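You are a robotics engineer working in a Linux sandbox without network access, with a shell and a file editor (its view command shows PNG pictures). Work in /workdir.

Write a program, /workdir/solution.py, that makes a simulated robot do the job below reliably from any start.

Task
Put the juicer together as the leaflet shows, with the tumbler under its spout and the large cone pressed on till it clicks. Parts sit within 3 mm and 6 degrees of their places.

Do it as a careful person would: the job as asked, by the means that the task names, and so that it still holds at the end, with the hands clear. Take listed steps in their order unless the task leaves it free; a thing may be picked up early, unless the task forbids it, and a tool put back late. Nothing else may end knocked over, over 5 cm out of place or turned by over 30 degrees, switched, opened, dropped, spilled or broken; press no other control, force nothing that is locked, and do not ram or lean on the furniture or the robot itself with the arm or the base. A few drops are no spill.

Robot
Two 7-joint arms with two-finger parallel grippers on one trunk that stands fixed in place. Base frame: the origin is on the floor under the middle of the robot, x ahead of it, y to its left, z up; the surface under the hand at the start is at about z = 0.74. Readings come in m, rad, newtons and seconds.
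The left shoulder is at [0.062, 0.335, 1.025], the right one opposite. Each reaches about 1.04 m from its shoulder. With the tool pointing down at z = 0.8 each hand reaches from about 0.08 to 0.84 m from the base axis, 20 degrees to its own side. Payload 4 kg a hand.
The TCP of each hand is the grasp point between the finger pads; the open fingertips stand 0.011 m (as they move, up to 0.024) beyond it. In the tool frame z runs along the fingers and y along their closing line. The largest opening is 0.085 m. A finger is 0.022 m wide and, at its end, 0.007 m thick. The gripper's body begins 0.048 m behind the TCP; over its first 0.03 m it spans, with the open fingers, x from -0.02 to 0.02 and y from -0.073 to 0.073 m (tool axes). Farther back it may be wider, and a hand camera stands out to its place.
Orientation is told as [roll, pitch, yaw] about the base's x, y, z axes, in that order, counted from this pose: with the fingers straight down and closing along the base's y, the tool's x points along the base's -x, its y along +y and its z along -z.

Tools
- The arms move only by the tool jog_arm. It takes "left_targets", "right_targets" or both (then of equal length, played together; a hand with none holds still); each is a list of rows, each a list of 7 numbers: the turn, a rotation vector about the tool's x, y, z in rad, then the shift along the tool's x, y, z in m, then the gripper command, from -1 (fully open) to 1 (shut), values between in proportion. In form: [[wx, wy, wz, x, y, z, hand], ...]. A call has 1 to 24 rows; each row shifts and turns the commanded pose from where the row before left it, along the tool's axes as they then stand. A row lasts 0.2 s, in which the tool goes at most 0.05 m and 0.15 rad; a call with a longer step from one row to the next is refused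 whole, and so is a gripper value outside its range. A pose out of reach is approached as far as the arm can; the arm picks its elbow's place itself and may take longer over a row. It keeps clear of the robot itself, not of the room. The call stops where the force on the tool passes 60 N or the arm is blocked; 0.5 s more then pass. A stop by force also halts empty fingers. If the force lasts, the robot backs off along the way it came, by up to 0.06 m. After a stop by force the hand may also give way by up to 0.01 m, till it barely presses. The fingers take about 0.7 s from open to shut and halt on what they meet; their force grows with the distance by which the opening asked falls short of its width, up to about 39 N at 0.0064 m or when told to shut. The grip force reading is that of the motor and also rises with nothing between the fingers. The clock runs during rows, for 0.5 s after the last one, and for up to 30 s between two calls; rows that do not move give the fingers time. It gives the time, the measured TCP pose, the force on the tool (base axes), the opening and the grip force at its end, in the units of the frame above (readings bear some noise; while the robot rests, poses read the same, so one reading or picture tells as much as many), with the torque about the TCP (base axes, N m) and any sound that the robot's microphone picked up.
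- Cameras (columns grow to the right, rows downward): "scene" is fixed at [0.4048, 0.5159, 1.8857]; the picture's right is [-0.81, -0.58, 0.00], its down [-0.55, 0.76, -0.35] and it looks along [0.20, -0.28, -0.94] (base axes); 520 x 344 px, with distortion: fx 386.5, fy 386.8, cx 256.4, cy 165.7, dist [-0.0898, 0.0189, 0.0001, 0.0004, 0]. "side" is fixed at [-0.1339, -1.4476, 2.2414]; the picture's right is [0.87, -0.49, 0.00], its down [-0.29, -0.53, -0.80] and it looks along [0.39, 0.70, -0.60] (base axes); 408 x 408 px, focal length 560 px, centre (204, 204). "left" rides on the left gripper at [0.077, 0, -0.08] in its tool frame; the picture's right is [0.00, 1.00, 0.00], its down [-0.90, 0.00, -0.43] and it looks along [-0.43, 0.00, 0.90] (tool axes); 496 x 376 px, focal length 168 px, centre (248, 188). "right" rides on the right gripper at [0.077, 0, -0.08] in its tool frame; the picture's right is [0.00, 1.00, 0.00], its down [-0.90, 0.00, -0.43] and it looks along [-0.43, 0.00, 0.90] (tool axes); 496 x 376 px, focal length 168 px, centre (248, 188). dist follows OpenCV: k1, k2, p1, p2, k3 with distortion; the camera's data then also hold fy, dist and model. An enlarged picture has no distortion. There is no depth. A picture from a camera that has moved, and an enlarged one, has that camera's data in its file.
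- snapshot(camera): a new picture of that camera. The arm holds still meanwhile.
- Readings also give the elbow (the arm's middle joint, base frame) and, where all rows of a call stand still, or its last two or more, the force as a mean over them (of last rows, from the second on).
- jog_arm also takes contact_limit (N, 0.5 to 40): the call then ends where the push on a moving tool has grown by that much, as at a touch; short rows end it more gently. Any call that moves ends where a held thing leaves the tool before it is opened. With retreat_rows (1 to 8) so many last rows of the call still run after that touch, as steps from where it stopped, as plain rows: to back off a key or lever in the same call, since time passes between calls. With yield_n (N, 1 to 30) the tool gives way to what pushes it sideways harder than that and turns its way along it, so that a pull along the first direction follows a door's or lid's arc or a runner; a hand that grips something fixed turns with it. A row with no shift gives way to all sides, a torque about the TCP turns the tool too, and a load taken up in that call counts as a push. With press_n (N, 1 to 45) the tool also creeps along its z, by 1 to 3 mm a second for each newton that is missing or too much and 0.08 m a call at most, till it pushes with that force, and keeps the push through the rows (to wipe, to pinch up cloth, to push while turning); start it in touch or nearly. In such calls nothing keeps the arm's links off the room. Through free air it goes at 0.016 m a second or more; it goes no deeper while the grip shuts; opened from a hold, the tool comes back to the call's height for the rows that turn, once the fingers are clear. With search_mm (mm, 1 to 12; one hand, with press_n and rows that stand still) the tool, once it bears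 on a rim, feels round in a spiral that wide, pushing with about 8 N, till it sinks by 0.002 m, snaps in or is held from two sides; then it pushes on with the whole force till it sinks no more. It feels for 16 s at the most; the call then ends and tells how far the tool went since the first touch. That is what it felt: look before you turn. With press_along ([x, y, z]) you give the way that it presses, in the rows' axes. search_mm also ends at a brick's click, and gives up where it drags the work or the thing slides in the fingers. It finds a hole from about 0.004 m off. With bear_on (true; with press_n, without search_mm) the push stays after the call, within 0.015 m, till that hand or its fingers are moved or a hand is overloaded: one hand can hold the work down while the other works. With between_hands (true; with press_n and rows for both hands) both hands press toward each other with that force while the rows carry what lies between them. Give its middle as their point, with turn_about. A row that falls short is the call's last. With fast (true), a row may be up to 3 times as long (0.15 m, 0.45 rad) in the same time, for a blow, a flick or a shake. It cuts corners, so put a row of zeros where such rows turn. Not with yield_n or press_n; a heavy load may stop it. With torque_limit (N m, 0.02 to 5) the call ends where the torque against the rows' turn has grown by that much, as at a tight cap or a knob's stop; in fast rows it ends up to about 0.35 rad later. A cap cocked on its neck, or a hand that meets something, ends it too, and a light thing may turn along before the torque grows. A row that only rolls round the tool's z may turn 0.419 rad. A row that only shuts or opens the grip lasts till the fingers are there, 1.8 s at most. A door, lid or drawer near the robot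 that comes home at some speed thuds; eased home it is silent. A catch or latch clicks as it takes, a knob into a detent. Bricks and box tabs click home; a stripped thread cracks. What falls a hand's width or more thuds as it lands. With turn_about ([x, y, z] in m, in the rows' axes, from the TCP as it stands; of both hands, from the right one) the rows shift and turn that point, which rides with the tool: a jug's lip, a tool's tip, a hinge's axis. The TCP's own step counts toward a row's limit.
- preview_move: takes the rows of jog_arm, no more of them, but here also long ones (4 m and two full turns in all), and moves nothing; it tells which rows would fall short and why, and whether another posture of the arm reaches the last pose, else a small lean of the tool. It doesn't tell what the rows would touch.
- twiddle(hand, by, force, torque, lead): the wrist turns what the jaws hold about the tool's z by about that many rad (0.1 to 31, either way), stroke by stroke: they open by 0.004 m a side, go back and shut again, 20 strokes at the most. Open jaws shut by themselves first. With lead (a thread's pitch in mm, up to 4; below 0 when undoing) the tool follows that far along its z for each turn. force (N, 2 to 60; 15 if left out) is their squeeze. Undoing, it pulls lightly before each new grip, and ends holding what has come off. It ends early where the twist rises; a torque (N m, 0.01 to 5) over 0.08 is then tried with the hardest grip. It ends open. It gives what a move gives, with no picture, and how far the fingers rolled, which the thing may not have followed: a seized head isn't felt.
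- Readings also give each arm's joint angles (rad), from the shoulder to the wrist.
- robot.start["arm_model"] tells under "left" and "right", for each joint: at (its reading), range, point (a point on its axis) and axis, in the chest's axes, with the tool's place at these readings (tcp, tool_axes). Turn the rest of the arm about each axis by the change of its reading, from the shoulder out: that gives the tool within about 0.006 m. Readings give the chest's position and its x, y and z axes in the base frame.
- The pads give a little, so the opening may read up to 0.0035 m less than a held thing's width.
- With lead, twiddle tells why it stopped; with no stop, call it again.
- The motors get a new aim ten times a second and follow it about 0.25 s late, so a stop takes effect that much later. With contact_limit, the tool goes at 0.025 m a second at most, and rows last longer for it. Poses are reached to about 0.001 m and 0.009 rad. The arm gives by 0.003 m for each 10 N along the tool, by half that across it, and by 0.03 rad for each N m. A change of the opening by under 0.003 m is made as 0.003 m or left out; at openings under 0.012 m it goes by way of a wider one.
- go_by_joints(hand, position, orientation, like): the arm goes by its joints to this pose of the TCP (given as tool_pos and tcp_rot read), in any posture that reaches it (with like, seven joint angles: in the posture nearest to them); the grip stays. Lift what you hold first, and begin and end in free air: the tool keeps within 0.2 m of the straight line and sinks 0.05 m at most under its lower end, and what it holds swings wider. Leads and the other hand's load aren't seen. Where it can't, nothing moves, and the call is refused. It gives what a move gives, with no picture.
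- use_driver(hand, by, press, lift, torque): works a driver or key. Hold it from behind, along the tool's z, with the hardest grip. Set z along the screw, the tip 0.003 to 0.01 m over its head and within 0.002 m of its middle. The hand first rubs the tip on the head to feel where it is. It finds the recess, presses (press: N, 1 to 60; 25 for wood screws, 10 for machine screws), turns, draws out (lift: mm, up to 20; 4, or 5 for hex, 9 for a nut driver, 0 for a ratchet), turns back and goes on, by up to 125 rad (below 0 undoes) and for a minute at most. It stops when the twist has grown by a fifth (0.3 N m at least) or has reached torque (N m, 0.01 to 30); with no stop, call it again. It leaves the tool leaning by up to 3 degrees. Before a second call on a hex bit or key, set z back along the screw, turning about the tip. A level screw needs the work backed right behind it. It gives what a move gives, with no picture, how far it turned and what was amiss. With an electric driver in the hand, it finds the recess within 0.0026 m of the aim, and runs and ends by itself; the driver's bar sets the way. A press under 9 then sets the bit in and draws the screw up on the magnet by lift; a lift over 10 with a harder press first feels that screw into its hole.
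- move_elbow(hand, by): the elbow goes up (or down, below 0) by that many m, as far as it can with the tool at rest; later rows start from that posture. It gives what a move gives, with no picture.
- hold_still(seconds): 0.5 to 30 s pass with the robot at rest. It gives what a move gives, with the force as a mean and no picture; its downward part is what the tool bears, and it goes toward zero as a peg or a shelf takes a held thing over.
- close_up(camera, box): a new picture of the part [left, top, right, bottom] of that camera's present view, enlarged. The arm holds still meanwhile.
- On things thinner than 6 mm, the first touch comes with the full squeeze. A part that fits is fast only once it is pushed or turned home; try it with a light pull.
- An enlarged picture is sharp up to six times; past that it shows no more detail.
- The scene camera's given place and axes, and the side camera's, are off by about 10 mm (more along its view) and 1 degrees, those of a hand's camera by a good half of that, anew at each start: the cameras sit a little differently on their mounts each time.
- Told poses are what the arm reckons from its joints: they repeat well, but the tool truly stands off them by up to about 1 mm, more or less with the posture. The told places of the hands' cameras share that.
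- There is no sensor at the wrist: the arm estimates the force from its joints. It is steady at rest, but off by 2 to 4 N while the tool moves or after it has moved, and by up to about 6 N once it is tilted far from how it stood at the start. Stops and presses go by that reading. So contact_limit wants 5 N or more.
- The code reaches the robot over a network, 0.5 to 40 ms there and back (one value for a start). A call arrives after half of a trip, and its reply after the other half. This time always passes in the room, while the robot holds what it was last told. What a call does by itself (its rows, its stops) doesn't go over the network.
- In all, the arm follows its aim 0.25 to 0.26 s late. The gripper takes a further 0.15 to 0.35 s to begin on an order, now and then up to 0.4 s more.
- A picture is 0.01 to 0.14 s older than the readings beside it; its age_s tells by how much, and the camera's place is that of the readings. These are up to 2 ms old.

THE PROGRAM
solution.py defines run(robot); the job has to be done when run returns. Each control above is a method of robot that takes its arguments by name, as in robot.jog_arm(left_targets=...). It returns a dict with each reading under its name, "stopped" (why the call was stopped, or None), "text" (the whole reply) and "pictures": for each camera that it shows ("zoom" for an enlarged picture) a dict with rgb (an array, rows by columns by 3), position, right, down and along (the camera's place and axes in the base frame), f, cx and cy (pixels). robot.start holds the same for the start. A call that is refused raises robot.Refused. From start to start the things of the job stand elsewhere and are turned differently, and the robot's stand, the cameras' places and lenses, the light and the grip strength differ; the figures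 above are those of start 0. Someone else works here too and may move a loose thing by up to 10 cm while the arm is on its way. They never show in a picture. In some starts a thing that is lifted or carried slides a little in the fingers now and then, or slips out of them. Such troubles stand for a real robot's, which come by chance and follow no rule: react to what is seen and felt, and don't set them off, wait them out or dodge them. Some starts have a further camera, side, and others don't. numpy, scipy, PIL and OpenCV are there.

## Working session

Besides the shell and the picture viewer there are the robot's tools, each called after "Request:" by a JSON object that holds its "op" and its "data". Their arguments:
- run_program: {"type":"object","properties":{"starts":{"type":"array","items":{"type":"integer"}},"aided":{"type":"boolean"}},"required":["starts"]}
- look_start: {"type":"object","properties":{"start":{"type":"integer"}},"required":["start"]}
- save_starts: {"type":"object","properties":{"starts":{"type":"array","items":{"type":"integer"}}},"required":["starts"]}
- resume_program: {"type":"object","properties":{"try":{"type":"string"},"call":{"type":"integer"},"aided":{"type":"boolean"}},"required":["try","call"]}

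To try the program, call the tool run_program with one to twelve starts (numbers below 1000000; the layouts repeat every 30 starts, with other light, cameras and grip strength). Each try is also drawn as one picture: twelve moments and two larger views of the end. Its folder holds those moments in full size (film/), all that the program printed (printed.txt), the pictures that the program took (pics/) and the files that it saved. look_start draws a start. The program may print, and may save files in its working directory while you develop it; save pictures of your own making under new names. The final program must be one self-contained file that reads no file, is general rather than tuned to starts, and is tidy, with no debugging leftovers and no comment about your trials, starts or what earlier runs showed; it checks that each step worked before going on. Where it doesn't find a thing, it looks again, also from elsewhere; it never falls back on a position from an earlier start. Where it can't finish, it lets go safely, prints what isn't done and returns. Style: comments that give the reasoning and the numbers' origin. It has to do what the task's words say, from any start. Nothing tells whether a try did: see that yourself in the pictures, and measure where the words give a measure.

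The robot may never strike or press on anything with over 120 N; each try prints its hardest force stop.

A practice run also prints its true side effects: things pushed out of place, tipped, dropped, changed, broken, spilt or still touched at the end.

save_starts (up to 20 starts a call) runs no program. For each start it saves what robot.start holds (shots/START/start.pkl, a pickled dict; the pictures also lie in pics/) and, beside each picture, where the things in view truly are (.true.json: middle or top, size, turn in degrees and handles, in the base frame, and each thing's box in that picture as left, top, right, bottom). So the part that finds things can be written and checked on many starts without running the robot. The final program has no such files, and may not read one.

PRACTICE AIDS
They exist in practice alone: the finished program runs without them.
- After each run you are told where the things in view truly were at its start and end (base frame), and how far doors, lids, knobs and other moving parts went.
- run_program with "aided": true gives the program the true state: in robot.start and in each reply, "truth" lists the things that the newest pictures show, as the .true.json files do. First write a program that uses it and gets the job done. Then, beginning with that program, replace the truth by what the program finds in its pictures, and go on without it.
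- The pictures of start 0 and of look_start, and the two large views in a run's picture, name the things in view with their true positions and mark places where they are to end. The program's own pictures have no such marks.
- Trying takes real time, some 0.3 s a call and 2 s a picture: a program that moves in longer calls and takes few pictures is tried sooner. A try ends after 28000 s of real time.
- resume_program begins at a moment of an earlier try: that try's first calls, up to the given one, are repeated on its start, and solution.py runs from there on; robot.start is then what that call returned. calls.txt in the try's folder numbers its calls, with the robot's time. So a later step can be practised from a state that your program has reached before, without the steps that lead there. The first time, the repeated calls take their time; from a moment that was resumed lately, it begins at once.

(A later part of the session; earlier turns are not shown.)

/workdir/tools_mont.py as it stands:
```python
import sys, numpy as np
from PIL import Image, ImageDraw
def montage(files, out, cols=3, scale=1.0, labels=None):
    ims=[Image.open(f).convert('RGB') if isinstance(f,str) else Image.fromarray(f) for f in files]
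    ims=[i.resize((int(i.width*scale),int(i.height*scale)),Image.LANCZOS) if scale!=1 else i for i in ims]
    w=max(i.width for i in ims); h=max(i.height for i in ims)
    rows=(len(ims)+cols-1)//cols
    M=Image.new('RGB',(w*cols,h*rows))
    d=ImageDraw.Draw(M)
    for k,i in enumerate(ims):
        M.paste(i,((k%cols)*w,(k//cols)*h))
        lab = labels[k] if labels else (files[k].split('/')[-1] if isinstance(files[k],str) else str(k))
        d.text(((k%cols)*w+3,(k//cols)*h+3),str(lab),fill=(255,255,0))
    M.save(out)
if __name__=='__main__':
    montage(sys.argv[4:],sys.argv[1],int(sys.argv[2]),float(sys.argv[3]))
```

View /workdir/v/a.png

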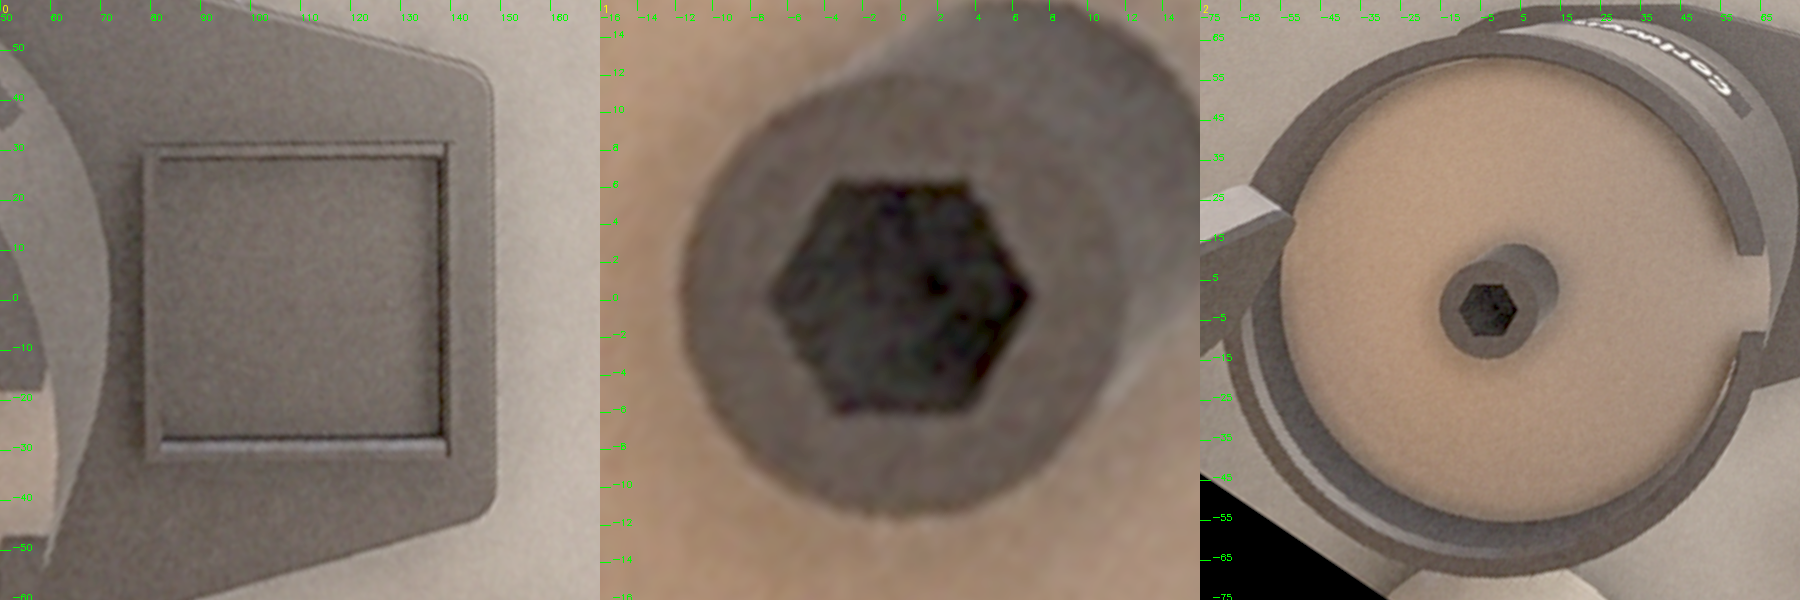

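```bash
cd /workdir; ls; ls dev runs; cat dev/x_lib.py; cat dev/vis0.py
```

```text
dev
pics
runs
shots
solution.py
start0
tools_mont.py
v
dev:
c1.py
c2.py
c3.py
fix.pkl
fix2.pkl
g0.py
g1.py
g2.py
pts.pkl
vis0.py
x1.py
x2.py
x3.py
x4.py
x_lib.py

runs:
002_start0
003_start0
004_start3
005_start3
006_start1
006_start3
006_start5
import numpy as np, cv2, pickle
from scipy.spatial.transform import Rotation as Rot
R0 = np.diag([-1.,1.,-1.])
def ori(r=0,p=0,y=0): return Rot.from_euler('xyz',[r,p,y]).as_matrix()@R0
class Arm:
    def __init__(s, robot, name):
        s.r=robot; s.n=name; s.g=-1.; s.take(robot.start)
    def take(s, rep):
        s.rep=rep
        s.p=np.array(rep[s.n+'_tool_pos']); s.R=ori(*rep[s.n+'_tcp_rot'])
        s.f=np.array(rep[s.n+'_wrist_force']); s.gap=rep[s.n+'_finger_gap']
    def rows(s,p,R,g,step=0.045,astep=0.14):
        p=np.array(p,float)
        rv=Rot.from_matrix(s.R.T@R).as_rotvec()
        n=max(1,int(np.ceil(max(np.linalg.norm(p-s.p)/step,np.linalg.norm(rv)/astep))))
        out=[]; Rc=s.R
        for i in range(n):
            out.append([*(rv/n),*(Rc.T@(p-s.p)/n),g]); Rc=Rc@Rot.from_rotvec(rv/n).as_matrix()
        return [[float(v) for v in r] for r in out]
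    def go(s,p=None,R=None,g=None,step=0.045,**kw):
        p=s.p if p is None else p; R=s.R if R is None else R
        if g is not None: s.g=g
        rows=s.rows(p,R,s.g,step)
        for i in range(0,len(rows),24):
            rep=s.r.jog_arm(**{s.n+'_targets':rows[i:i+24]},**kw); s.take(rep)
            if rep['stopped']: print('STOP',rep['stopped']); break
        print(s.n,'go',np.round(p,4),'err',np.round((s.p-p)*1000,1),np.round(Rot.from_matrix(s.R@R.T).as_rotvec(),3),'f',s.f,'gap',s.gap)
        return rep
    def grip(s,g):
        s.g=g
        rep=s.r.jog_arm(**{s.n+'_targets':[[0,0,0,0,0,0,g]]}); s.take(rep)
        print('grip',g,s.gap,rep[s.n+'_gripper_force'])
        return rep
CAM_P=np.array([0.077,0,-0.08]); CAM_A=np.array([-0.43,0,0.903])
def proj(pic,P):
    d=np.array(P)-pic['position']
    return np.array([pic['cx']+pic['f']*(d@pic['right'])/(d@pic['along']),pic['cy']+pic['f']*(d@pic['down'])/(d@pic['along'])])
def look_pose(target,dist,yaw,tilt):
    # camera axis tilted by tilt from straight down, toward heading yaw
    R=ori(0,-(tilt-np.arctan2(.43,.903)),yaw)
    c=np.array(target)-dist*(R@CAM_A)
    return c-R@CAM_P,R
def zoom(robot,cam,pic,P,k):
    u,v=proj(pic,P); w,h=496/k/2,376/k/2
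    u=np.clip(u,w,496-w); v=np.clip(v,h,376-h)
    return robot.close_up(camera=cam,box=[int(u-w),int(v-h),int(u+w),int(v+h)])
LOG=[]
def shot(robot,arm,P,k,tag):
    # zoom toward P using the told mount
    c=arm.p+arm.R@CAM_P
    pic=dict(position=c,right=arm.R@[0,1,0],down=arm.R@[-.903,0,-.43],along=arm.R@CAM_A,f=168.5,cx=248,cy=188)
    r=zoom(robot,arm.n,pic,P,k) if k>1 else robot.snapshot(camera=arm.n)
    pc=list(r['pictures'].values())[0]
    LOG.append(dict(tag=tag,pic=pc,arm=arm.n,p=arm.p.copy(),R=arm.R.copy(),truth=r.get('truth'),gap=arm.gap))
    return pc
def dump(name='log.pkl'):
    pickle.dump(LOG,open(name,'wb'))
import numpy as np, cv2, pickle
from scipy.spatial.transform import Rotation as Rot
np.set_printoptions(precision=4,suppress=True,linewidth=170)
def rotv(v): return cv2.Rodrigues(np.asarray(v,float))[0]
def Rz(a): return np.array([[np.cos(a),-np.sin(a),0],[np.sin(a),np.cos(a),0],[0,0,1.]])
class View:
    def __init__(s,pic,fix=np.zeros(6)):
        s.rgb=pic['rgb']; s.f=pic['f']; s.cx=pic['cx']; s.cy=pic['cy']
        U,_,Vt=np.linalg.svd(np.column_stack([pic['right'],pic['down'],pic['along']]))
        s.C0=U@Vt; s.c0=np.array(pic['position'],float); s.setfix(fix)
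        s.img=cv2.GaussianBlur(np.sqrt(s.rgb.astype(np.float32)+4)*16,(0,0),0.8)
    def setfix(s,fix):
        s.c=s.c0+s.C0@fix[:3]; s.C=s.C0@rotv(fix[3:])
    def proj(s,P):
        d=(np.asarray(P)-s.c)@s.C
        return d[...,:2]/d[...,2:]*s.f+[s.cx+OFF,s.cy+OFF]
    def ray(s,uv):
        uv=np.asarray(uv,float); d=np.concatenate([(uv-[s.cx+OFF,s.cy+OFF])/s.f,np.ones(uv.shape[:-1]+(1,))],-1)
        return d@s.C.T
    def onz(s,uv,z):
        d=s.ray(uv); return s.c+d*((z-s.c[2])/d[...,2:])
OFF=-0.5
def seg(a,b,n):
    a=np.array(a,float);b=np.array(b,float);t=(np.arange(n)+.5)/n
    return a+t[:,None]*(b-a),np.tile((b-a)/np.linalg.norm(b-a),(n,1))
def circ(r,z,n=60,a0=0,a1=2*np.pi):
    a=a0+(a1-a0)*(np.arange(n)+.5)/n
    return np.c_[r*np.cos(a),r*np.sin(a),np.full(n,z)],np.c_[-np.sin(a),np.cos(a),0*a]
def cat(l): return np.concatenate([x[0] for x in l]),np.concatenate([x[1] for x in l])
def profiles(v,uv,n,w):
    s=np.arange(-w-1,w+1.01,.5); t=np.c_[-n[:,1],n[:,0]]
    acc=0
    for k in (-2,0,2):
        q=(uv+k*t)[:,None,:]+s[None,:,None]*n[:,None,:]
        acc=acc+cv2.remap(v.img,q[...,0].astype(np.float32),q[...,1].astype(np.float32),cv2.INTER_CUBIC,borderMode=cv2.BORDER_REPLICATE)
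    g=(acc[:,2:]-acc[:,:-2])/3
    return s[1:-1],g
def match(v,P,T,w,pol=None):
    uv=v.proj(P); t=v.proj(P+1e-4*T)-uv; t/=np.linalg.norm(t,axis=1,keepdims=True)+1e-12; n=np.c_[t[:,1],-t[:,0]]
    s,g=profiles(v,uv,n,w)
    m=np.sqrt((g**2).mean(-1))
    if pol is not None:
        m=np.where(pol[:,None]==0,m,np.maximum(0,pol[:,None]*g.mean(-1)))
    pk=np.zeros_like(m,bool); pk[:,1:-1]=(m[:,1:-1]>=m[:,:-2])&(m[:,1:-1]>m[:,2:])
    sc=pk*m/(m+6)*np.exp(-.5*(s/(0.6*w))**2)
    j=np.clip(sc.argmax(1),1,len(s)-2); i=np.arange(len(j))
    a,b,c=m[i,j-1],m[i,j],m[i,j+1]
    d=s[j]+.5*np.clip(.5*(a-c)/np.minimum(a-2*b+c,-1e-6),-1,1)
    H,W=v.rgb.shape[:2]
    wt=(b/(b+4))**2*(b>1.2)*(sc.max(1)>0)*(uv[:,0]>3)&1 if False else (b/(b+4))**2*(b>1.2)*(sc.max(1)>0)*((uv[:,0]>3)&(uv[:,0]<W-4)&(uv[:,1]>3)&(uv[:,1]<H-4))
    return uv+d[:,None]*n,n,wt
def fit(model,x,views,ranges,prior=None,steps=None,verbose=False):
    """model(x,view)->(P,T[,pol]); may call view.setfix"""
    x=np.array(x,float); x0=x.copy()
    for w in ranges:
        M=[]
        for v in views:
            o=model(x,v); M.append(match(v,o[0],o[1],w,o[2] if len(o)>2 else None))
        def res(x): return np.concatenate([((v.proj(model(x,v)[0])-m[0])*m[1]).sum(1) for v,m in zip(views,M)])
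        wt=np.concatenate([m[2] for m in M])
        for it in range(3):
            r=res(x); J=np.stack([(res(x+1e-5*e)-r)/1e-5 for e in np.eye(len(x))],1)
            W=wt/(1+(r/max(.3*w,.7))**2)
            H=J.T@(J*W[:,None]); b=J.T@(W*r)
            if prior is not None: H=H+np.diag(1/prior**2); b=b+(x-x0)/prior**2
            x=x-np.linalg.solve(H+1e-9*np.eye(len(x)),b)
        r=res(x)
        if verbose: print(w,x,'rms',np.sqrt((W*r*r).sum()/W.sum()),'inl',((abs(r)<1.2)&(wt>0)).mean())
    return x,r,wt,np.linalg.inv(H+1e-9*np.eye(len(x)))
def draw(v,P,k=2,col=(0,255,0)):
    im=cv2.resize(v.rgb,None,fx=k,fy=k,interpolation=cv2.INTER_CUBIC)
    for u in v.proj(P):
        if np.all(np.abs(u)<5000): cv2.circle(im,(int(round((u[0]+.5)*k-.5)),int(round((u[1]+.5)*k-.5))),1,col,-1)
    return im
```

```bash
cd /workdir; cat dev/c2.py; cat dev/c1.py; cat dev/g0.py; cat dev/x4.py
```

```text
import sys; sys.path[:0]=['dev','.']
from vis0 import *
from tools_mont import montage
from scipy.optimize import least_squares
fix=pickle.load(open('dev/fix.pkl','rb'))
G=.04262
def fingers(q,palm=None):
    a,z0,t1,t2,cr=q; g=G; z1=.011
    l=[];pol=[]
    def add(A,B,n,p,sg):
        A=np.array(A,float);B=np.array(B,float)
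        A[1]*=sg;B[1]*=sg
        l.append(seg(A,B,n)); pol.extend([p*sg]*n)
    for sg in (1,-1):
        add([-a,g,z0+.002],[-a,g,z1-.006],16,0,sg)
        add([-a+.005,g,z1],[a-.005,g,z1],10,0,sg)
        add([a,g+t1,z0+.002],[a,g+t1,z1-.005],16,-1,sg)
        add([a,g+t2,z0+.002],[a,g+t2,z1-.012],10,1,sg)
        add([a-cr,g+.001,z1-cr],[a-cr,g+t2-.0008,z1-cr],5,0,sg)
        add([a,g+t1+.0008,z0],[a,g+t2-.0008,z0],4,0,sg)
        add([-a,g+.0005,z0],[-a,g+.0025,z0],3,0,sg)
        if palm is not None:
            px,pz,pw,pi,vz,sz=palm
            add([px,pi+.001,pz],[px,pw-.001,pz],8,0,sg)
            add([px,.0015,pz+(vz-pz)*(1-.0015/pi)],[px,pi-.001,pz+(vz-pz)*.001/pi],6,0,sg)
            add([px,pw,pz-.0007],[px,pw,pz-.003],5,0,sg)
    return (*cat(l),np.array(pol))
q0=np.array([.011,-.0268,.0013,.0065,.0013])
keys=list(fix); D=[]
for (s,a),f in fix.items():
    L=pickle.load(open(f'runs/006_start{s}/log.pkl','rb'))
    for e in L:
        if e['arm']==a and e['tag'] in('fingers','f0','f1'):
            v=View(e['pic'],f); v.e=e; v.key=keys.index((s,a)); D.append(v)
def mk(v,o): return o[0]@v.e['R'].T+v.e['p'],o[1]@v.e['R'].T,o[2]
X=[]
for k in range(6):
    V=[v for v in D if v.key==k]; x=fix[keys[k]].copy()
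    if k==5: x[:3]+=[0,.002,-.002]
    def m(x,v): v.setfix(x); return mk(v,fingers(q0))
    x,r,wt,cov=fit(m,x,V[:1],[10,8,6,4,3],prior=np.array([1,1,1,.001,.001,.001]))
    x,r,wt,cov=fit(m,x,V,[4,3,2],prior=np.array([1,1,1,.01,.01,.01])); X.append(x)
    print(keys[k],x*1000,(x-fix[keys[k]])*1000,np.sqrt((wt*r*r).sum()/wt.sum()))
def m(x,v): v.setfix(x[5+6*v.key:11+6*v.key]); return mk(v,fingers(x[:5]))
x,r,wt,cov=fit(m,np.r_[q0,np.ravel(X)],D,[3,3,2,2]); print(x[:5]*1000,np.sqrt((wt*r*r).sum()/wt.sum()))
for k in range(6): print(keys[k],x[5+6*k:11+6*k]*1000,(x[5+6*k:11+6*k]-fix[keys[k]])*1000)
cl=[[(291,595),(678,598),(386,596),(583,597),(487,631)],[(274,448),(602,445),(355,447),(522,446),(438,471)],[(196,474),(547,478),(283,475),(460,477),(369,503)],[(201,657),(645,647),(311,655),(536,650)],[(240,510),(637,507),(338,509),(541,508),(438,540)],[(311,471),(646,470),(395,471),(565,470),(480,497)]]
F=[v for v in D if v.e['tag']=='fingers']
def rr(p):
    px,pz,pw,pi,vz=p; o=[]
    for v,c in zip(F,cl):
        m(x,v); P=np.array([[px,-pw,pz],[px,pw,pz],[px,-pi,pz],[px,pi,pz],[px,0,vz]])[:len(c)]
        o.append((v.proj(P@v.e['R'].T+v.e['p'])-((np.array(c)+.5)/1.8-.5)).ravel())
    return np.concatenate(o)
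q=least_squares(rr,[.018,-.048,.018,.009,-.05],x_scale=1e-3); print(q.x*1000,np.sqrt(np.mean(q.fun**2)))
def m(x,v): v.setfix(x[11+6*v.key:17+6*v.key]); return mk(v,fingers(x[:5],x[5:11]))
x,r,wt,cov=fit(m,np.r_[x[:5],q.x,0,x[5:]],D,[3,3,2,2],prior=np.full(47,1.)); print(x[:11]*1000,np.sqrt((wt*r*r).sum()/wt.sum()))
for k in range(6): print(keys[k],x[11+6*k:17+6*k]*1000,(x[11+6*k:17+6*k]-fix[keys[k]])*1000, np.sqrt(np.diag(cov))[11+6*k:17+6*k]*300)
pickle.dump({keys[k]:x[11+6*k:17+6*k] for k in range(6)},open('dev/fix2.pkl','wb'))
ims=[draw(v,m(x,v)[0],2) for v in F]
ims=[(255*(im/255.)**.6).astype(np.uint8) for im in ims]
montage(ims[2:],'v/a.png',2,0.9)
import sys; sys.path[:0]=['dev','.']
from vis0 import *
from tools_mont import montage
from scipy.optimize import least_squares
def block(pitch,gw,gl):
    l=[]
    for k in range(-3,4):
        y=k*pitch
        l+=[seg([-gl*.9,y-gw,0],[gl*.9,y-gw,0],8),seg([gl*.9,y+gw,0],[-gl*.9,y+gw,0],8),seg([gl,y-gw*.3,0],[gl,y+gw*.3,0],3),seg([-gl,y+gw*.3,0],[-gl,y-gw*.3,0],3)]
    return cat(l)
def norm2(v,P,T):
    uv=v.proj(P); t=v.proj(P+1e-4*T)-uv; t/=np.linalg.norm(t,axis=1,keepdims=True); return uv,np.c_[t[:,1],-t[:,0]]
out={};ims=[]
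for s in (3,1,5):
  L=pickle.load(open(f'runs/006_start{s}/log.pkl','rb'))
  for a in ('left','right'):
    E=[e for e in L if e['arm']==a and e['tag']=='block']
    t=[t for t in E[0]['truth'] if t['name']=='drip block'][0]
    V=[View(e['pic']) for e in E]
    pts=[]
    for v in V:
        g=cv2.GaussianBlur(v.img.mean(2),(0,0),1.2); gx=cv2.Sobel(g,5,1,0)/8; gy=cv2.Sobel(g,5,0,1)/8
        best=None
        for scl in (.96,.98,1,1.02,1.04):
          P,T=block(.00667*scl,.0012,.022*scl); R=Rz(np.radians(t['yaw']))
          c=np.array([*t['centre'][:2],.756]); uv,n=norm2(v,P@R.T+c,T@R.T)
          D=np.array([[dx,dy,0] for dx in np.arange(-15,15.1,.5) for dy in np.arange(-15,15.1,.5)])*1e-3
          u=v.proj((P@R.T+c)[None]+D[:,None]).astype(np.float32)
          d=cv2.remap(gx,u,None,1)*n[:,0]+cv2.remap(gy,u,None,1)*n[:,1]
          sc=(-d/(abs(d)+3)).sum(1); k=sc.argmax()
          if best is None or sc[k]>best[0]: best=(sc[k],*(c+D[k])[:2],np.radians(t['yaw']),scl)
        def m1(x,v):
            P,T=block(x[3],x[4],x[5]); R=Rz(x[2]); return P@R.T+[x[0],x[1],.756],T@R.T,-np.ones(len(P))
        x,r,wt,_=fit(m1,[*best[1:4],.00667*best[4],.0012,.022*best[4]],[v],[4,4,3,2],prior=np.array([1,1,1,.01,.01,.01]))
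        cs=np.array([[sx*x[5],sy*3*x[3],0] for sx in(-1,1) for sy in (-1,1)])@Rz(x[2]).T+[x[0],x[1],.756]
        pts.append(v.proj(cs)); 
        if s==3: ims.append(draw(v,m1(x,v)[0],1))
    def rr(x):
        o=[]
        for v,p in zip(V,pts):
            v.setfix(x[:6]); cs=np.array([[sx*.02205,sy*.02,0] for sx in(-1,1) for sy in (-1,1)])@Rz(x[9]).T+x[6:9]
            o.append((v.proj(cs)-p).ravel())
        return np.concatenate(o)
    q=least_squares(rr,[0]*6+[*t['centre'][:2],.756,np.radians(t['yaw'])],loss='cauchy',x_scale=1e-3); x=q.x
    print(s,a,x*1000,t['centre'],np.degrees(x[9]),t['yaw'])
    print('    per view',[round(float(np.sqrt(np.mean(q**2))),2) for q in q.fun.reshape(len(V),-1)])
    out[s,a]=x[:6]
pickle.dump(out,open('dev/fix.pkl','wb'))
montage(ims,'v/a.png',4,0.9)
import sys; sys.path[:0]=['dev','.']
from vis0 import *
from tools_mont import montage
fix=pickle.load(open('dev/fix2.pkl','rb'))
MOUNT={}
for (s,a),f in fix.items():
    e0=[e for e in pickle.load(open(f'runs/006_start{s}/log.pkl','rb')) if e['arm']==a and e['tag']=='fingers'][0]; v0=View(e0['pic'],f)
    MOUNT[s,a]=(e0['R'].T@(v0.c-e0['p']),e0['R'].T@v0.C)
def views(path,s,tag):
    o=[]
    for e in pickle.load(open(path,'rb')):
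        if e['tag']==tag:
            v=View(e['pic']); Mp,MR=MOUNT[s,e['arm']]; v.c=e['p']+e['R']@Mp; v.C=e['R']@MR; v.e=e; o.append(v)
    return o
def gam(im,g=.7): return (255*(im/255.)**g).astype(np.uint8)
def circles(tag,c,spec,V=None,k=1.6,ranges=(8,6,4,3,2),free_z=True):
    """spec rows: r,z,side  (side: 0 all, +1 near half, -1 far half)"""
    V=V or views('runs/004_start3/log.pkl',3,tag); n=len(spec)
    def m(x,v):
        l=[]
        o=x[2*n+2*V.index(v):][:2]
        for i,(r,z,side) in enumerate(spec):
            a=np.arctan2(v.c[1]-c[1],v.c[0]-c[0])
            w={0:np.pi,1:1.2,-1:1.2}[side]; a=a+(np.pi if side<0 else 0)
            l.append(circ(x[2*i],x[2*i+1],50,a-w,a+w))
        P,T=cat(l); return P+[c[0]+o[0]+x[-2],c[1]+o[1]+x[-1],.74],T
    x0=np.r_[np.ravel([s[:2] for s in spec])*1e-3,np.zeros(2*len(V)+2)]
    x,r,wt,cov=fit(m,x0,V,ranges,prior=np.r_[[.01,.01 if free_z else 1e-5]*n,[.0003]*(2*len(V)),.01,.01])
    print(tag,x[:2*n].reshape(-1,2).round(5).tolist().__repr__(),x[2*n:]*1000,np.sqrt((wt*r*r).sum()/wt.sum()))
    return [gam(draw(v,m(x,v)[0],k)) for v in V]
def run(robot):
    L=Arm(robot,'left'); Rr=Arm(robot,'right')
    T={t['name']:t for t in robot.start['truth']}
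    def box(A,b,tag):
        r=robot.close_up(camera=A.n,box=b)
        LOG.append(dict(tag=tag,pic=r['pictures']['zoom'],arm=A.n,p=A.p.copy(),R=A.R.copy(),truth=r.get('truth'),gap=A.gap))
    b=np.array(T['drip block']['centre'])+[0,0,.008]
    for A,B,sg in ((L,Rr,1),(Rr,L,-1)):
        B.go([0.35,-sg*0.55,1.1],ori(0,0,-sg*0.5))
        A.go([0.35,sg*0.3,1.0],ori(0,0,sg*0.5))
        A.go([0.33,sg*0.3,0.88],ori(0,0,sg*2.0))
        box(A,[130,222,366,376],'fingers'); box(A,[130,222,220,312],'f0'); box(A,[276,222,366,312],'f1')
        A.grip(1.0); box(A,[200,205,296,295],'shut'); A.grip(-1.0)
        A.go([0.35,sg*0.25,0.97])
        h=np.arctan2(b[1]-sg*.335,b[0]-.06)
        for yaw,tilt,d,off in [(2.0,.45,.25,0),(3.1,.1,.25,0.3),(4.2,.45,.25,-.3),(3.6,.2,.35,.6),(2.6,.5,.33,-.6),(1.2,.5,.24,0.4),(0.5,.7,.28,0)]:
            p,R=look_pose(b,d,h+sg*yaw,tilt)
            p=p+R@[0,1,0]*off*d*0.5
            A.go(p,R); shot(robot,A,b,5,'block')
        A.go([0.35,sg*0.3,1.05],ori(0,0,sg*0.5))
    dump()
```

View /workdir/start0/pics/000_scene.png

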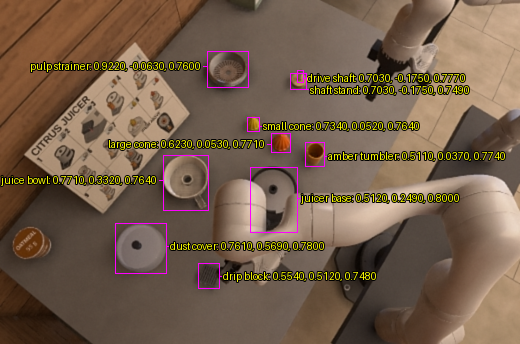

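```bash
cd /workdir; ls v pics runs/004_start3 runs/005_start3 runs/005_start3/pics | head -100; cat shots/0/pics/*scene*.true.json | head -60; python - <<'E'
import pickle,json,glob,numpy as np
for s in range(20):
    T={}
    for f in glob.glob(f'shots/{s}/pics/*.true.json'):
        d=json.load(open(f))
        d=d if isinstance(d,list) else d.get('things',d)
        for t in d: T[t['name']]=t
    print(s,' '.join(f"{n.split()[-1][:4]}{'L' if n.startswith('large') else ''}({t['centre'][0]:.2f},{t['centre'][1]:.2f},{t['yaw']:.0f})" for n,t in sorted(T.items()) if 'centre' in t))
E
```

```text
pics:

runs/004_start3:
calls.txt
film
film.png
log.pkl
pics
printed.txt
solution.py

runs/005_start3:
calls.txt
film
film.png
log.pkl
pics
printed.txt
solution.py

runs/005_start3/pics:
000_left.json
000_left.png
000_right.json
000_right.png
000_scene.json
000_scene.png
000_side.json
000_side.png
011_left.json
011_left.png
016_zoom.json
016_zoom.png
017_right.json
017_right.png
020_zoom.json
020_zoom.png
021_right.json
021_right.png
039_left.json
039_left.png
044_zoom.json
044_zoom.png
047_zoom.json
047_zoom.png
065_left.json
065_left.png
070_zoom.json
070_zoom.png
073_zoom.json
073_zoom.png
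092_right.json
092_right.png
097_zoom.json
097_zoom.png
098_left.json
098_left.png
100_zoom.json
100_zoom.png
101_left.json
101_left.png
118_right.json
118_right.png
123_zoom.json
123_zoom.png
125_zoom.json
125_zoom.png
141_right.json
141_right.png
146_zoom.json
146_zoom.png
148_zoom.json
148_zoom.png

v:
a.png
b.png
f_left.png
f_right.png
{"time_s": 0.0, "things": [{"name": "juicer base", "centre": [0.512, 0.249, 0.8], "size": [0.156, 0.228, 0.12], "yaw": -129.0, "tilt": 0, "foot_top_z": [0.74, 0.86], "box": [250, 167, 297, 232]}, {"name": "drip block", "centre": [0.554, 0.512, 0.748], "size": [0.054, 0.054, 0.016], "yaw": 106.0, "tilt": 0, "foot_top_z": [0.74, 0.756], "box": [198, 263, 219, 288]}, {"name": "amber tumbler", "centre": [0.511, 0.037, 0.774], "size": [0.054, 0.054, 0.068], "yaw": 72.0, "tilt": 0, "foot_top_z": [0.74, 0.808], "box": [305, 142, 324, 166]}, {"name": "drive shaft", "centre": [0.703, -0.175, 0.777], "size": [0.012, 0.014, 0.066], "yaw": -106.0, "tilt": 0, "foot_top_z": [0.744, 0.81], "box": [297, 70, 303, 82]}, {"name": "juice bowl", "centre": [0.771, 0.332, 0.764], "size": [0.136, 0.168, 0.048], "yaw": -113.0, "tilt": 0, "foot_top_z": [0.74, 0.788], "box": [163, 155, 208, 210]}, {"name": "pulp strainer", "centre": [0.922, -0.063, 0.76], "size": [0.138, 0.138, 0.04], "yaw": 162.0, "tilt": 0, "foot_top_z": [0.74, 0.78], "box": [207, 51, 248, 87]}, {"name": "small cone", "centre": [0.734, 0.052, 0.764], "size": [0.042, 0.042, 0.048], "yaw": -164.0, "tilt": 0, "foot_top_z": [0.74, 0.788], "box": [247, 117, 259, 131]}, {"name": "dust cover", "centre": [0.761, 0.569, 0.78], "size": [0.136, 0.136, 0.08], "yaw": 136.0, "tilt": 0, "foot_top_z": [0.74, 0.82], "box": [115, 223, 166, 273]}, {"name": "large cone", "centre": [0.623, 0.053, 0.771], "size": [0.058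, 0.055, 0.062], "yaw": 48.0, "tilt": 0, "foot_top_z": [0.74, 0.802], "box": [271, 133, 290, 152]}, {"name": "shaft stand", "centre": [0.703, -0.175, 0.749], "size": [0.052, 0.052, 0.018], "yaw": -106.0, "tilt": 0, "foot_top_z": [0.74, 0.758], "box": [290, 73, 306, 89]}]}0 tumb(0.51,0.04,72) bloc(0.55,0.51,106) shaf(0.70,-0.17,-106) cove(0.76,0.57,136) bowl(0.77,0.33,-113) base(0.51,0.25,-129) coneL(0.62,0.05,48) stra(0.92,-0.06,162) stan(0.70,-0.17,-106) cone(0.73,0.05,-164)
1 tumb(0.45,-0.05,-117) bloc(0.45,0.05,-11) shaf(0.50,-0.26,-96) cove(0.61,0.33,20) bowl(0.74,0.12,73) base(0.68,-0.09,-91) coneL(0.63,-0.37,-132) stra(0.88,-0.28,-82) stan(0.50,-0.26,-96) cone(0.47,0.17,135)
2 tumb(0.57,-0.26,-75) bloc(0.49,-0.01,29) shaf(0.47,-0.17,-101) cove(0.75,0.47,-35) bowl(0.73,0.26,-118) base(0.67,0.07,-95) coneL(0.70,-0.25,33) stra(0.72,-0.10,-93) stan(0.47,-0.17,-101) cone(0.41,0.29,-115)
3 tumb(0.52,0.18,-80) bloc(0.41,0.21,-5) shaf(0.49,-0.06,-85) cove(0.68,0.46,-92) bowl(0.69,0.28,-109) base(0.64,0.07,-84) coneL(0.65,-0.25,86) stra(0.80,-0.11,-113) stan(0.49,-0.06,-85) cone(0.41,0.32,86)
4 tumb(0.60,-0.16,-102) bloc(0.43,0.00,-79) shaf(0.61,-0.33,-94) cove(0.69,0.39,24) bowl(0.69,0.18,-120) base(0.62,-0.00,-93) coneL(0.44,-0.21,-162) stra(0.74,-0.19,-12) stan(0.61,-0.33,-94) cone(0.43,0.23,-104)
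5 tumb(0.41,0.02,50) bloc(0.46,0.20,-14) shaf(0.51,-0.15,-66) cove(0.56,0.46,-74) bowl(0.60,0.29,-95) base(0.68,0.09,-76) coneL(0.54,-0.33,22) stra(0.72,-0.13,-100) stan(0.51,-0.15,-66) cone(0.43,0.33,-4)
6 tumb(0.57,-0.28,-25) bloc(0.54,0.13,-159) shaf(0.62,-0.17,-75) cove(0.51,0.45,-168) bowl(0.75,0.30,-107) base(0.72,0.10,-84) coneL(0.68,-0.04,12) stra(0.86,-0.10,-59) stan(0.62,-0.17,-75) cone(0.54,0.25,-129)
7 tumb(0.38,-0.21,-152) bloc(0.49,-0.14,83) shaf(0.54,-0.22,-102) cove(0.62,0.43,-128) bowl(0.66,0.22,-98) base(0.64,0.01,-89) coneL(0.64,-0.29,-40) stra(0.86,-0.10,-83) stan(0.54,-0.22,-102) cone(0.79,0.04,-79)
8 tumb(0.54,-0.21,105) bloc(0.43,0.41,3) shaf(0.59,-0.03,-88) cove(0.69,0.55,173) bowl(0.70,0.33,-111) base(0.68,0.14,-88) coneL(0.73,-0.33,122) stra(0.79,-0.12,57) stan(0.59,-0.03,-88) cone(0.45,0.16,-18)
9 tumb(0.78,0.13,26) bloc(0.47,0.24,-57) shaf(0.63,-0.08,-85) cove(0.63,0.54,-178) bowl(0.69,0.30,-114) base(0.61,0.11,-92) coneL(0.46,-0.14,-73) stra(0.77,-0.13,-82) stan(0.63,-0.08,-85) cone(0.44,0.39,31)
10 tumb(0.72,-0.30,-108) bloc(0.40,0.30,-81) shaf(0.41,0.01,-132) cove(0.69,0.56,-93) bowl(0.69,0.32,-111) base(0.64,0.12,-94) coneL(0.41,-0.18,158) stra(0.72,-0.12,29) stan(0.41,0.01,-132) cone(0.43,0.39,131)
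11 tumb(0.36,0.07,-140) bloc(0.47,0.18,118) shaf(0.52,-0.15,-110) cove(0.62,0.56,-73) bowl(0.70,0.28,-111) base(0.65,0.09,-89) coneL(0.49,-0.24,-174) stra(0.70,-0.11,-98) stan(0.52,-0.15,-110) cone(0.43,0.37,-82)
12 tumb(0.57,-0.11,-89) bloc(0.62,0.39,121) shaf(0.56,-0.30,-84) cove(0.77,0.40,-81) bowl(0.73,0.17,-118) base(0.47,0.12,-109) coneL(0.41,-0.35,-154) stra(0.72,-0.29,145) stan(0.56,-0.30,-84) cone(0.53,0.36,-89)
13 tumb(0.45,0.02,-10) bloc(0.46,0.25,-83) shaf(0.53,-0.24,-109) cove(0.73,0.34,-70) bowl(0.69,0.12,-113) base(0.62,-0.07,-94) coneL(0.50,-0.41,33) stra(0.70,-0.29,49) stan(0.53,-0.24,-109) cone(0.55,0.18,-6)
14 tumb(0.72,-0.22,167) bloc(0.50,0.30,48) shaf(0.47,-0.03,-84) cove(0.66,0.57,117) bowl(0.70,0.36,-112) base(0.67,0.15,-86) coneL(0.64,-0.01,146) stra(0.81,-0.06,180) cone(0.53,0.45,32)
15 tumb(0.72,-0.27,-81) bloc(0.45,0.10,152) shaf(0.61,-0.14,-84) cove(0.73,0.55,71) bowl(0.71,0.33,-119) base(0.64,0.14,-92) coneL(0.48,-0.03,119) stra(0.78,-0.08,5) stan(0.61,-0.14,-84) cone(0.55,0.28,-123)
16 tumb(0.48,0.16,94) bloc(0.41,0.31,-166) shaf(0.40,-0.17,-113) cove(0.69,0.42,-158) bowl(0.68,0.19,-113) base(0.62,0.01,-88) coneL(0.58,-0.17,159) stra(0.74,-0.18,103) stan(0.40,-0.17,-113) cone(0.46,-0.02,179)
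17 tumb(0.46,-0.03,-121) bloc(0.59,0.11,-33) shaf(0.51,-0.26,-122) cove(0.59,0.35,177) bowl(0.77,0.13,-121) base(0.65,-0.10,-122) coneL(0.48,-0.39,-120) stra(0.68,-0.42,-41) stan(0.51,-0.26,-122) cone(0.71,0.33,-77)
18 tumb(0.72,-0.09,-116) bloc(0.48,0.20,-142) shaf(0.60,-0.15,-120) cove(0.68,0.51,-167) bowl(0.69,0.29,-111) base(0.68,0.07,-89) coneL(0.64,-0.25,76) stra(0.69,-0.38,-85) stan(0.60,-0.15,-120) cone(0.50,0.07,151)
19 tumb(0.47,0.07,-31) bloc(0.49,0.17,32) shaf(0.52,-0.14,-47) cove(0.47,0.41,-69) bowl(0.74,0.24,-112) base(0.71,0.05,-90) coneL(0.56,-0.29,71) stra(0.77,-0.19,-66) stan(0.52,-0.14,-47) cone(0.59,0.25,-86)
```

```bash
cd /workdir; ls runs/002_start0/pics runs/003_start0/pics | head -60; python - <<'E'
import pickle,sys
sys.path[:0]=['.']
from tools_mont import montage
L=pickle.load(open('runs/004_start3/log.pkl','rb'))
print([e['tag'] for e in L])
montage([e['pic']['rgb'] for e in L][:30],'v/a.png',6,0.6)
E
```

```text
runs/002_start0/pics:
000_left.json
000_left.png
000_right.json
000_right.png
000_scene.json
000_scene.png
000_side.json
000_side.png
001_zoom.json
001_zoom.png
002_zoom.json
002_zoom.png
003_zoom.json
003_zoom.png
004_zoom.json
004_zoom.png
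005_zoom.json
005_zoom.png
006_zoom.json
006_zoom.png

runs/003_start0/pics:
000_left.json
000_left.png
000_right.json
000_right.png
000_scene.json
000_scene.png
000_side.json
000_side.png
002_left.json
002_left.png
003_zoom.json
003_zoom.png
004_zoom.json
004_zoom.png
005_zoom.json
005_zoom.png
006_zoom.json
006_zoom.png
007_zoom.json
007_zoom.png
008_zoom.json
008_zoom.png
009_zoom.json
009_zoom.png
010_zoom.json
010_zoom.png
011_zoom.json
011_zoom.png
['drip block', 'drip block', 'drip block', 'small cone', 'small cone', 'small cone', 'amber tumbler', 'amber tumbler', 'amber tumbler', 'juice bowl', 'juice bowl', 'juice bowl', 'dust cover', 'dust cover', 'dust cover', 'juicer base', 'juicer base', 'juicer base', 'drive shaft', 'drive shaft', 'drive shaft', 'large cone', 'large cone', 'large cone', 'pulp strainer', 'pulp strainer', 'pulp strainer']
```

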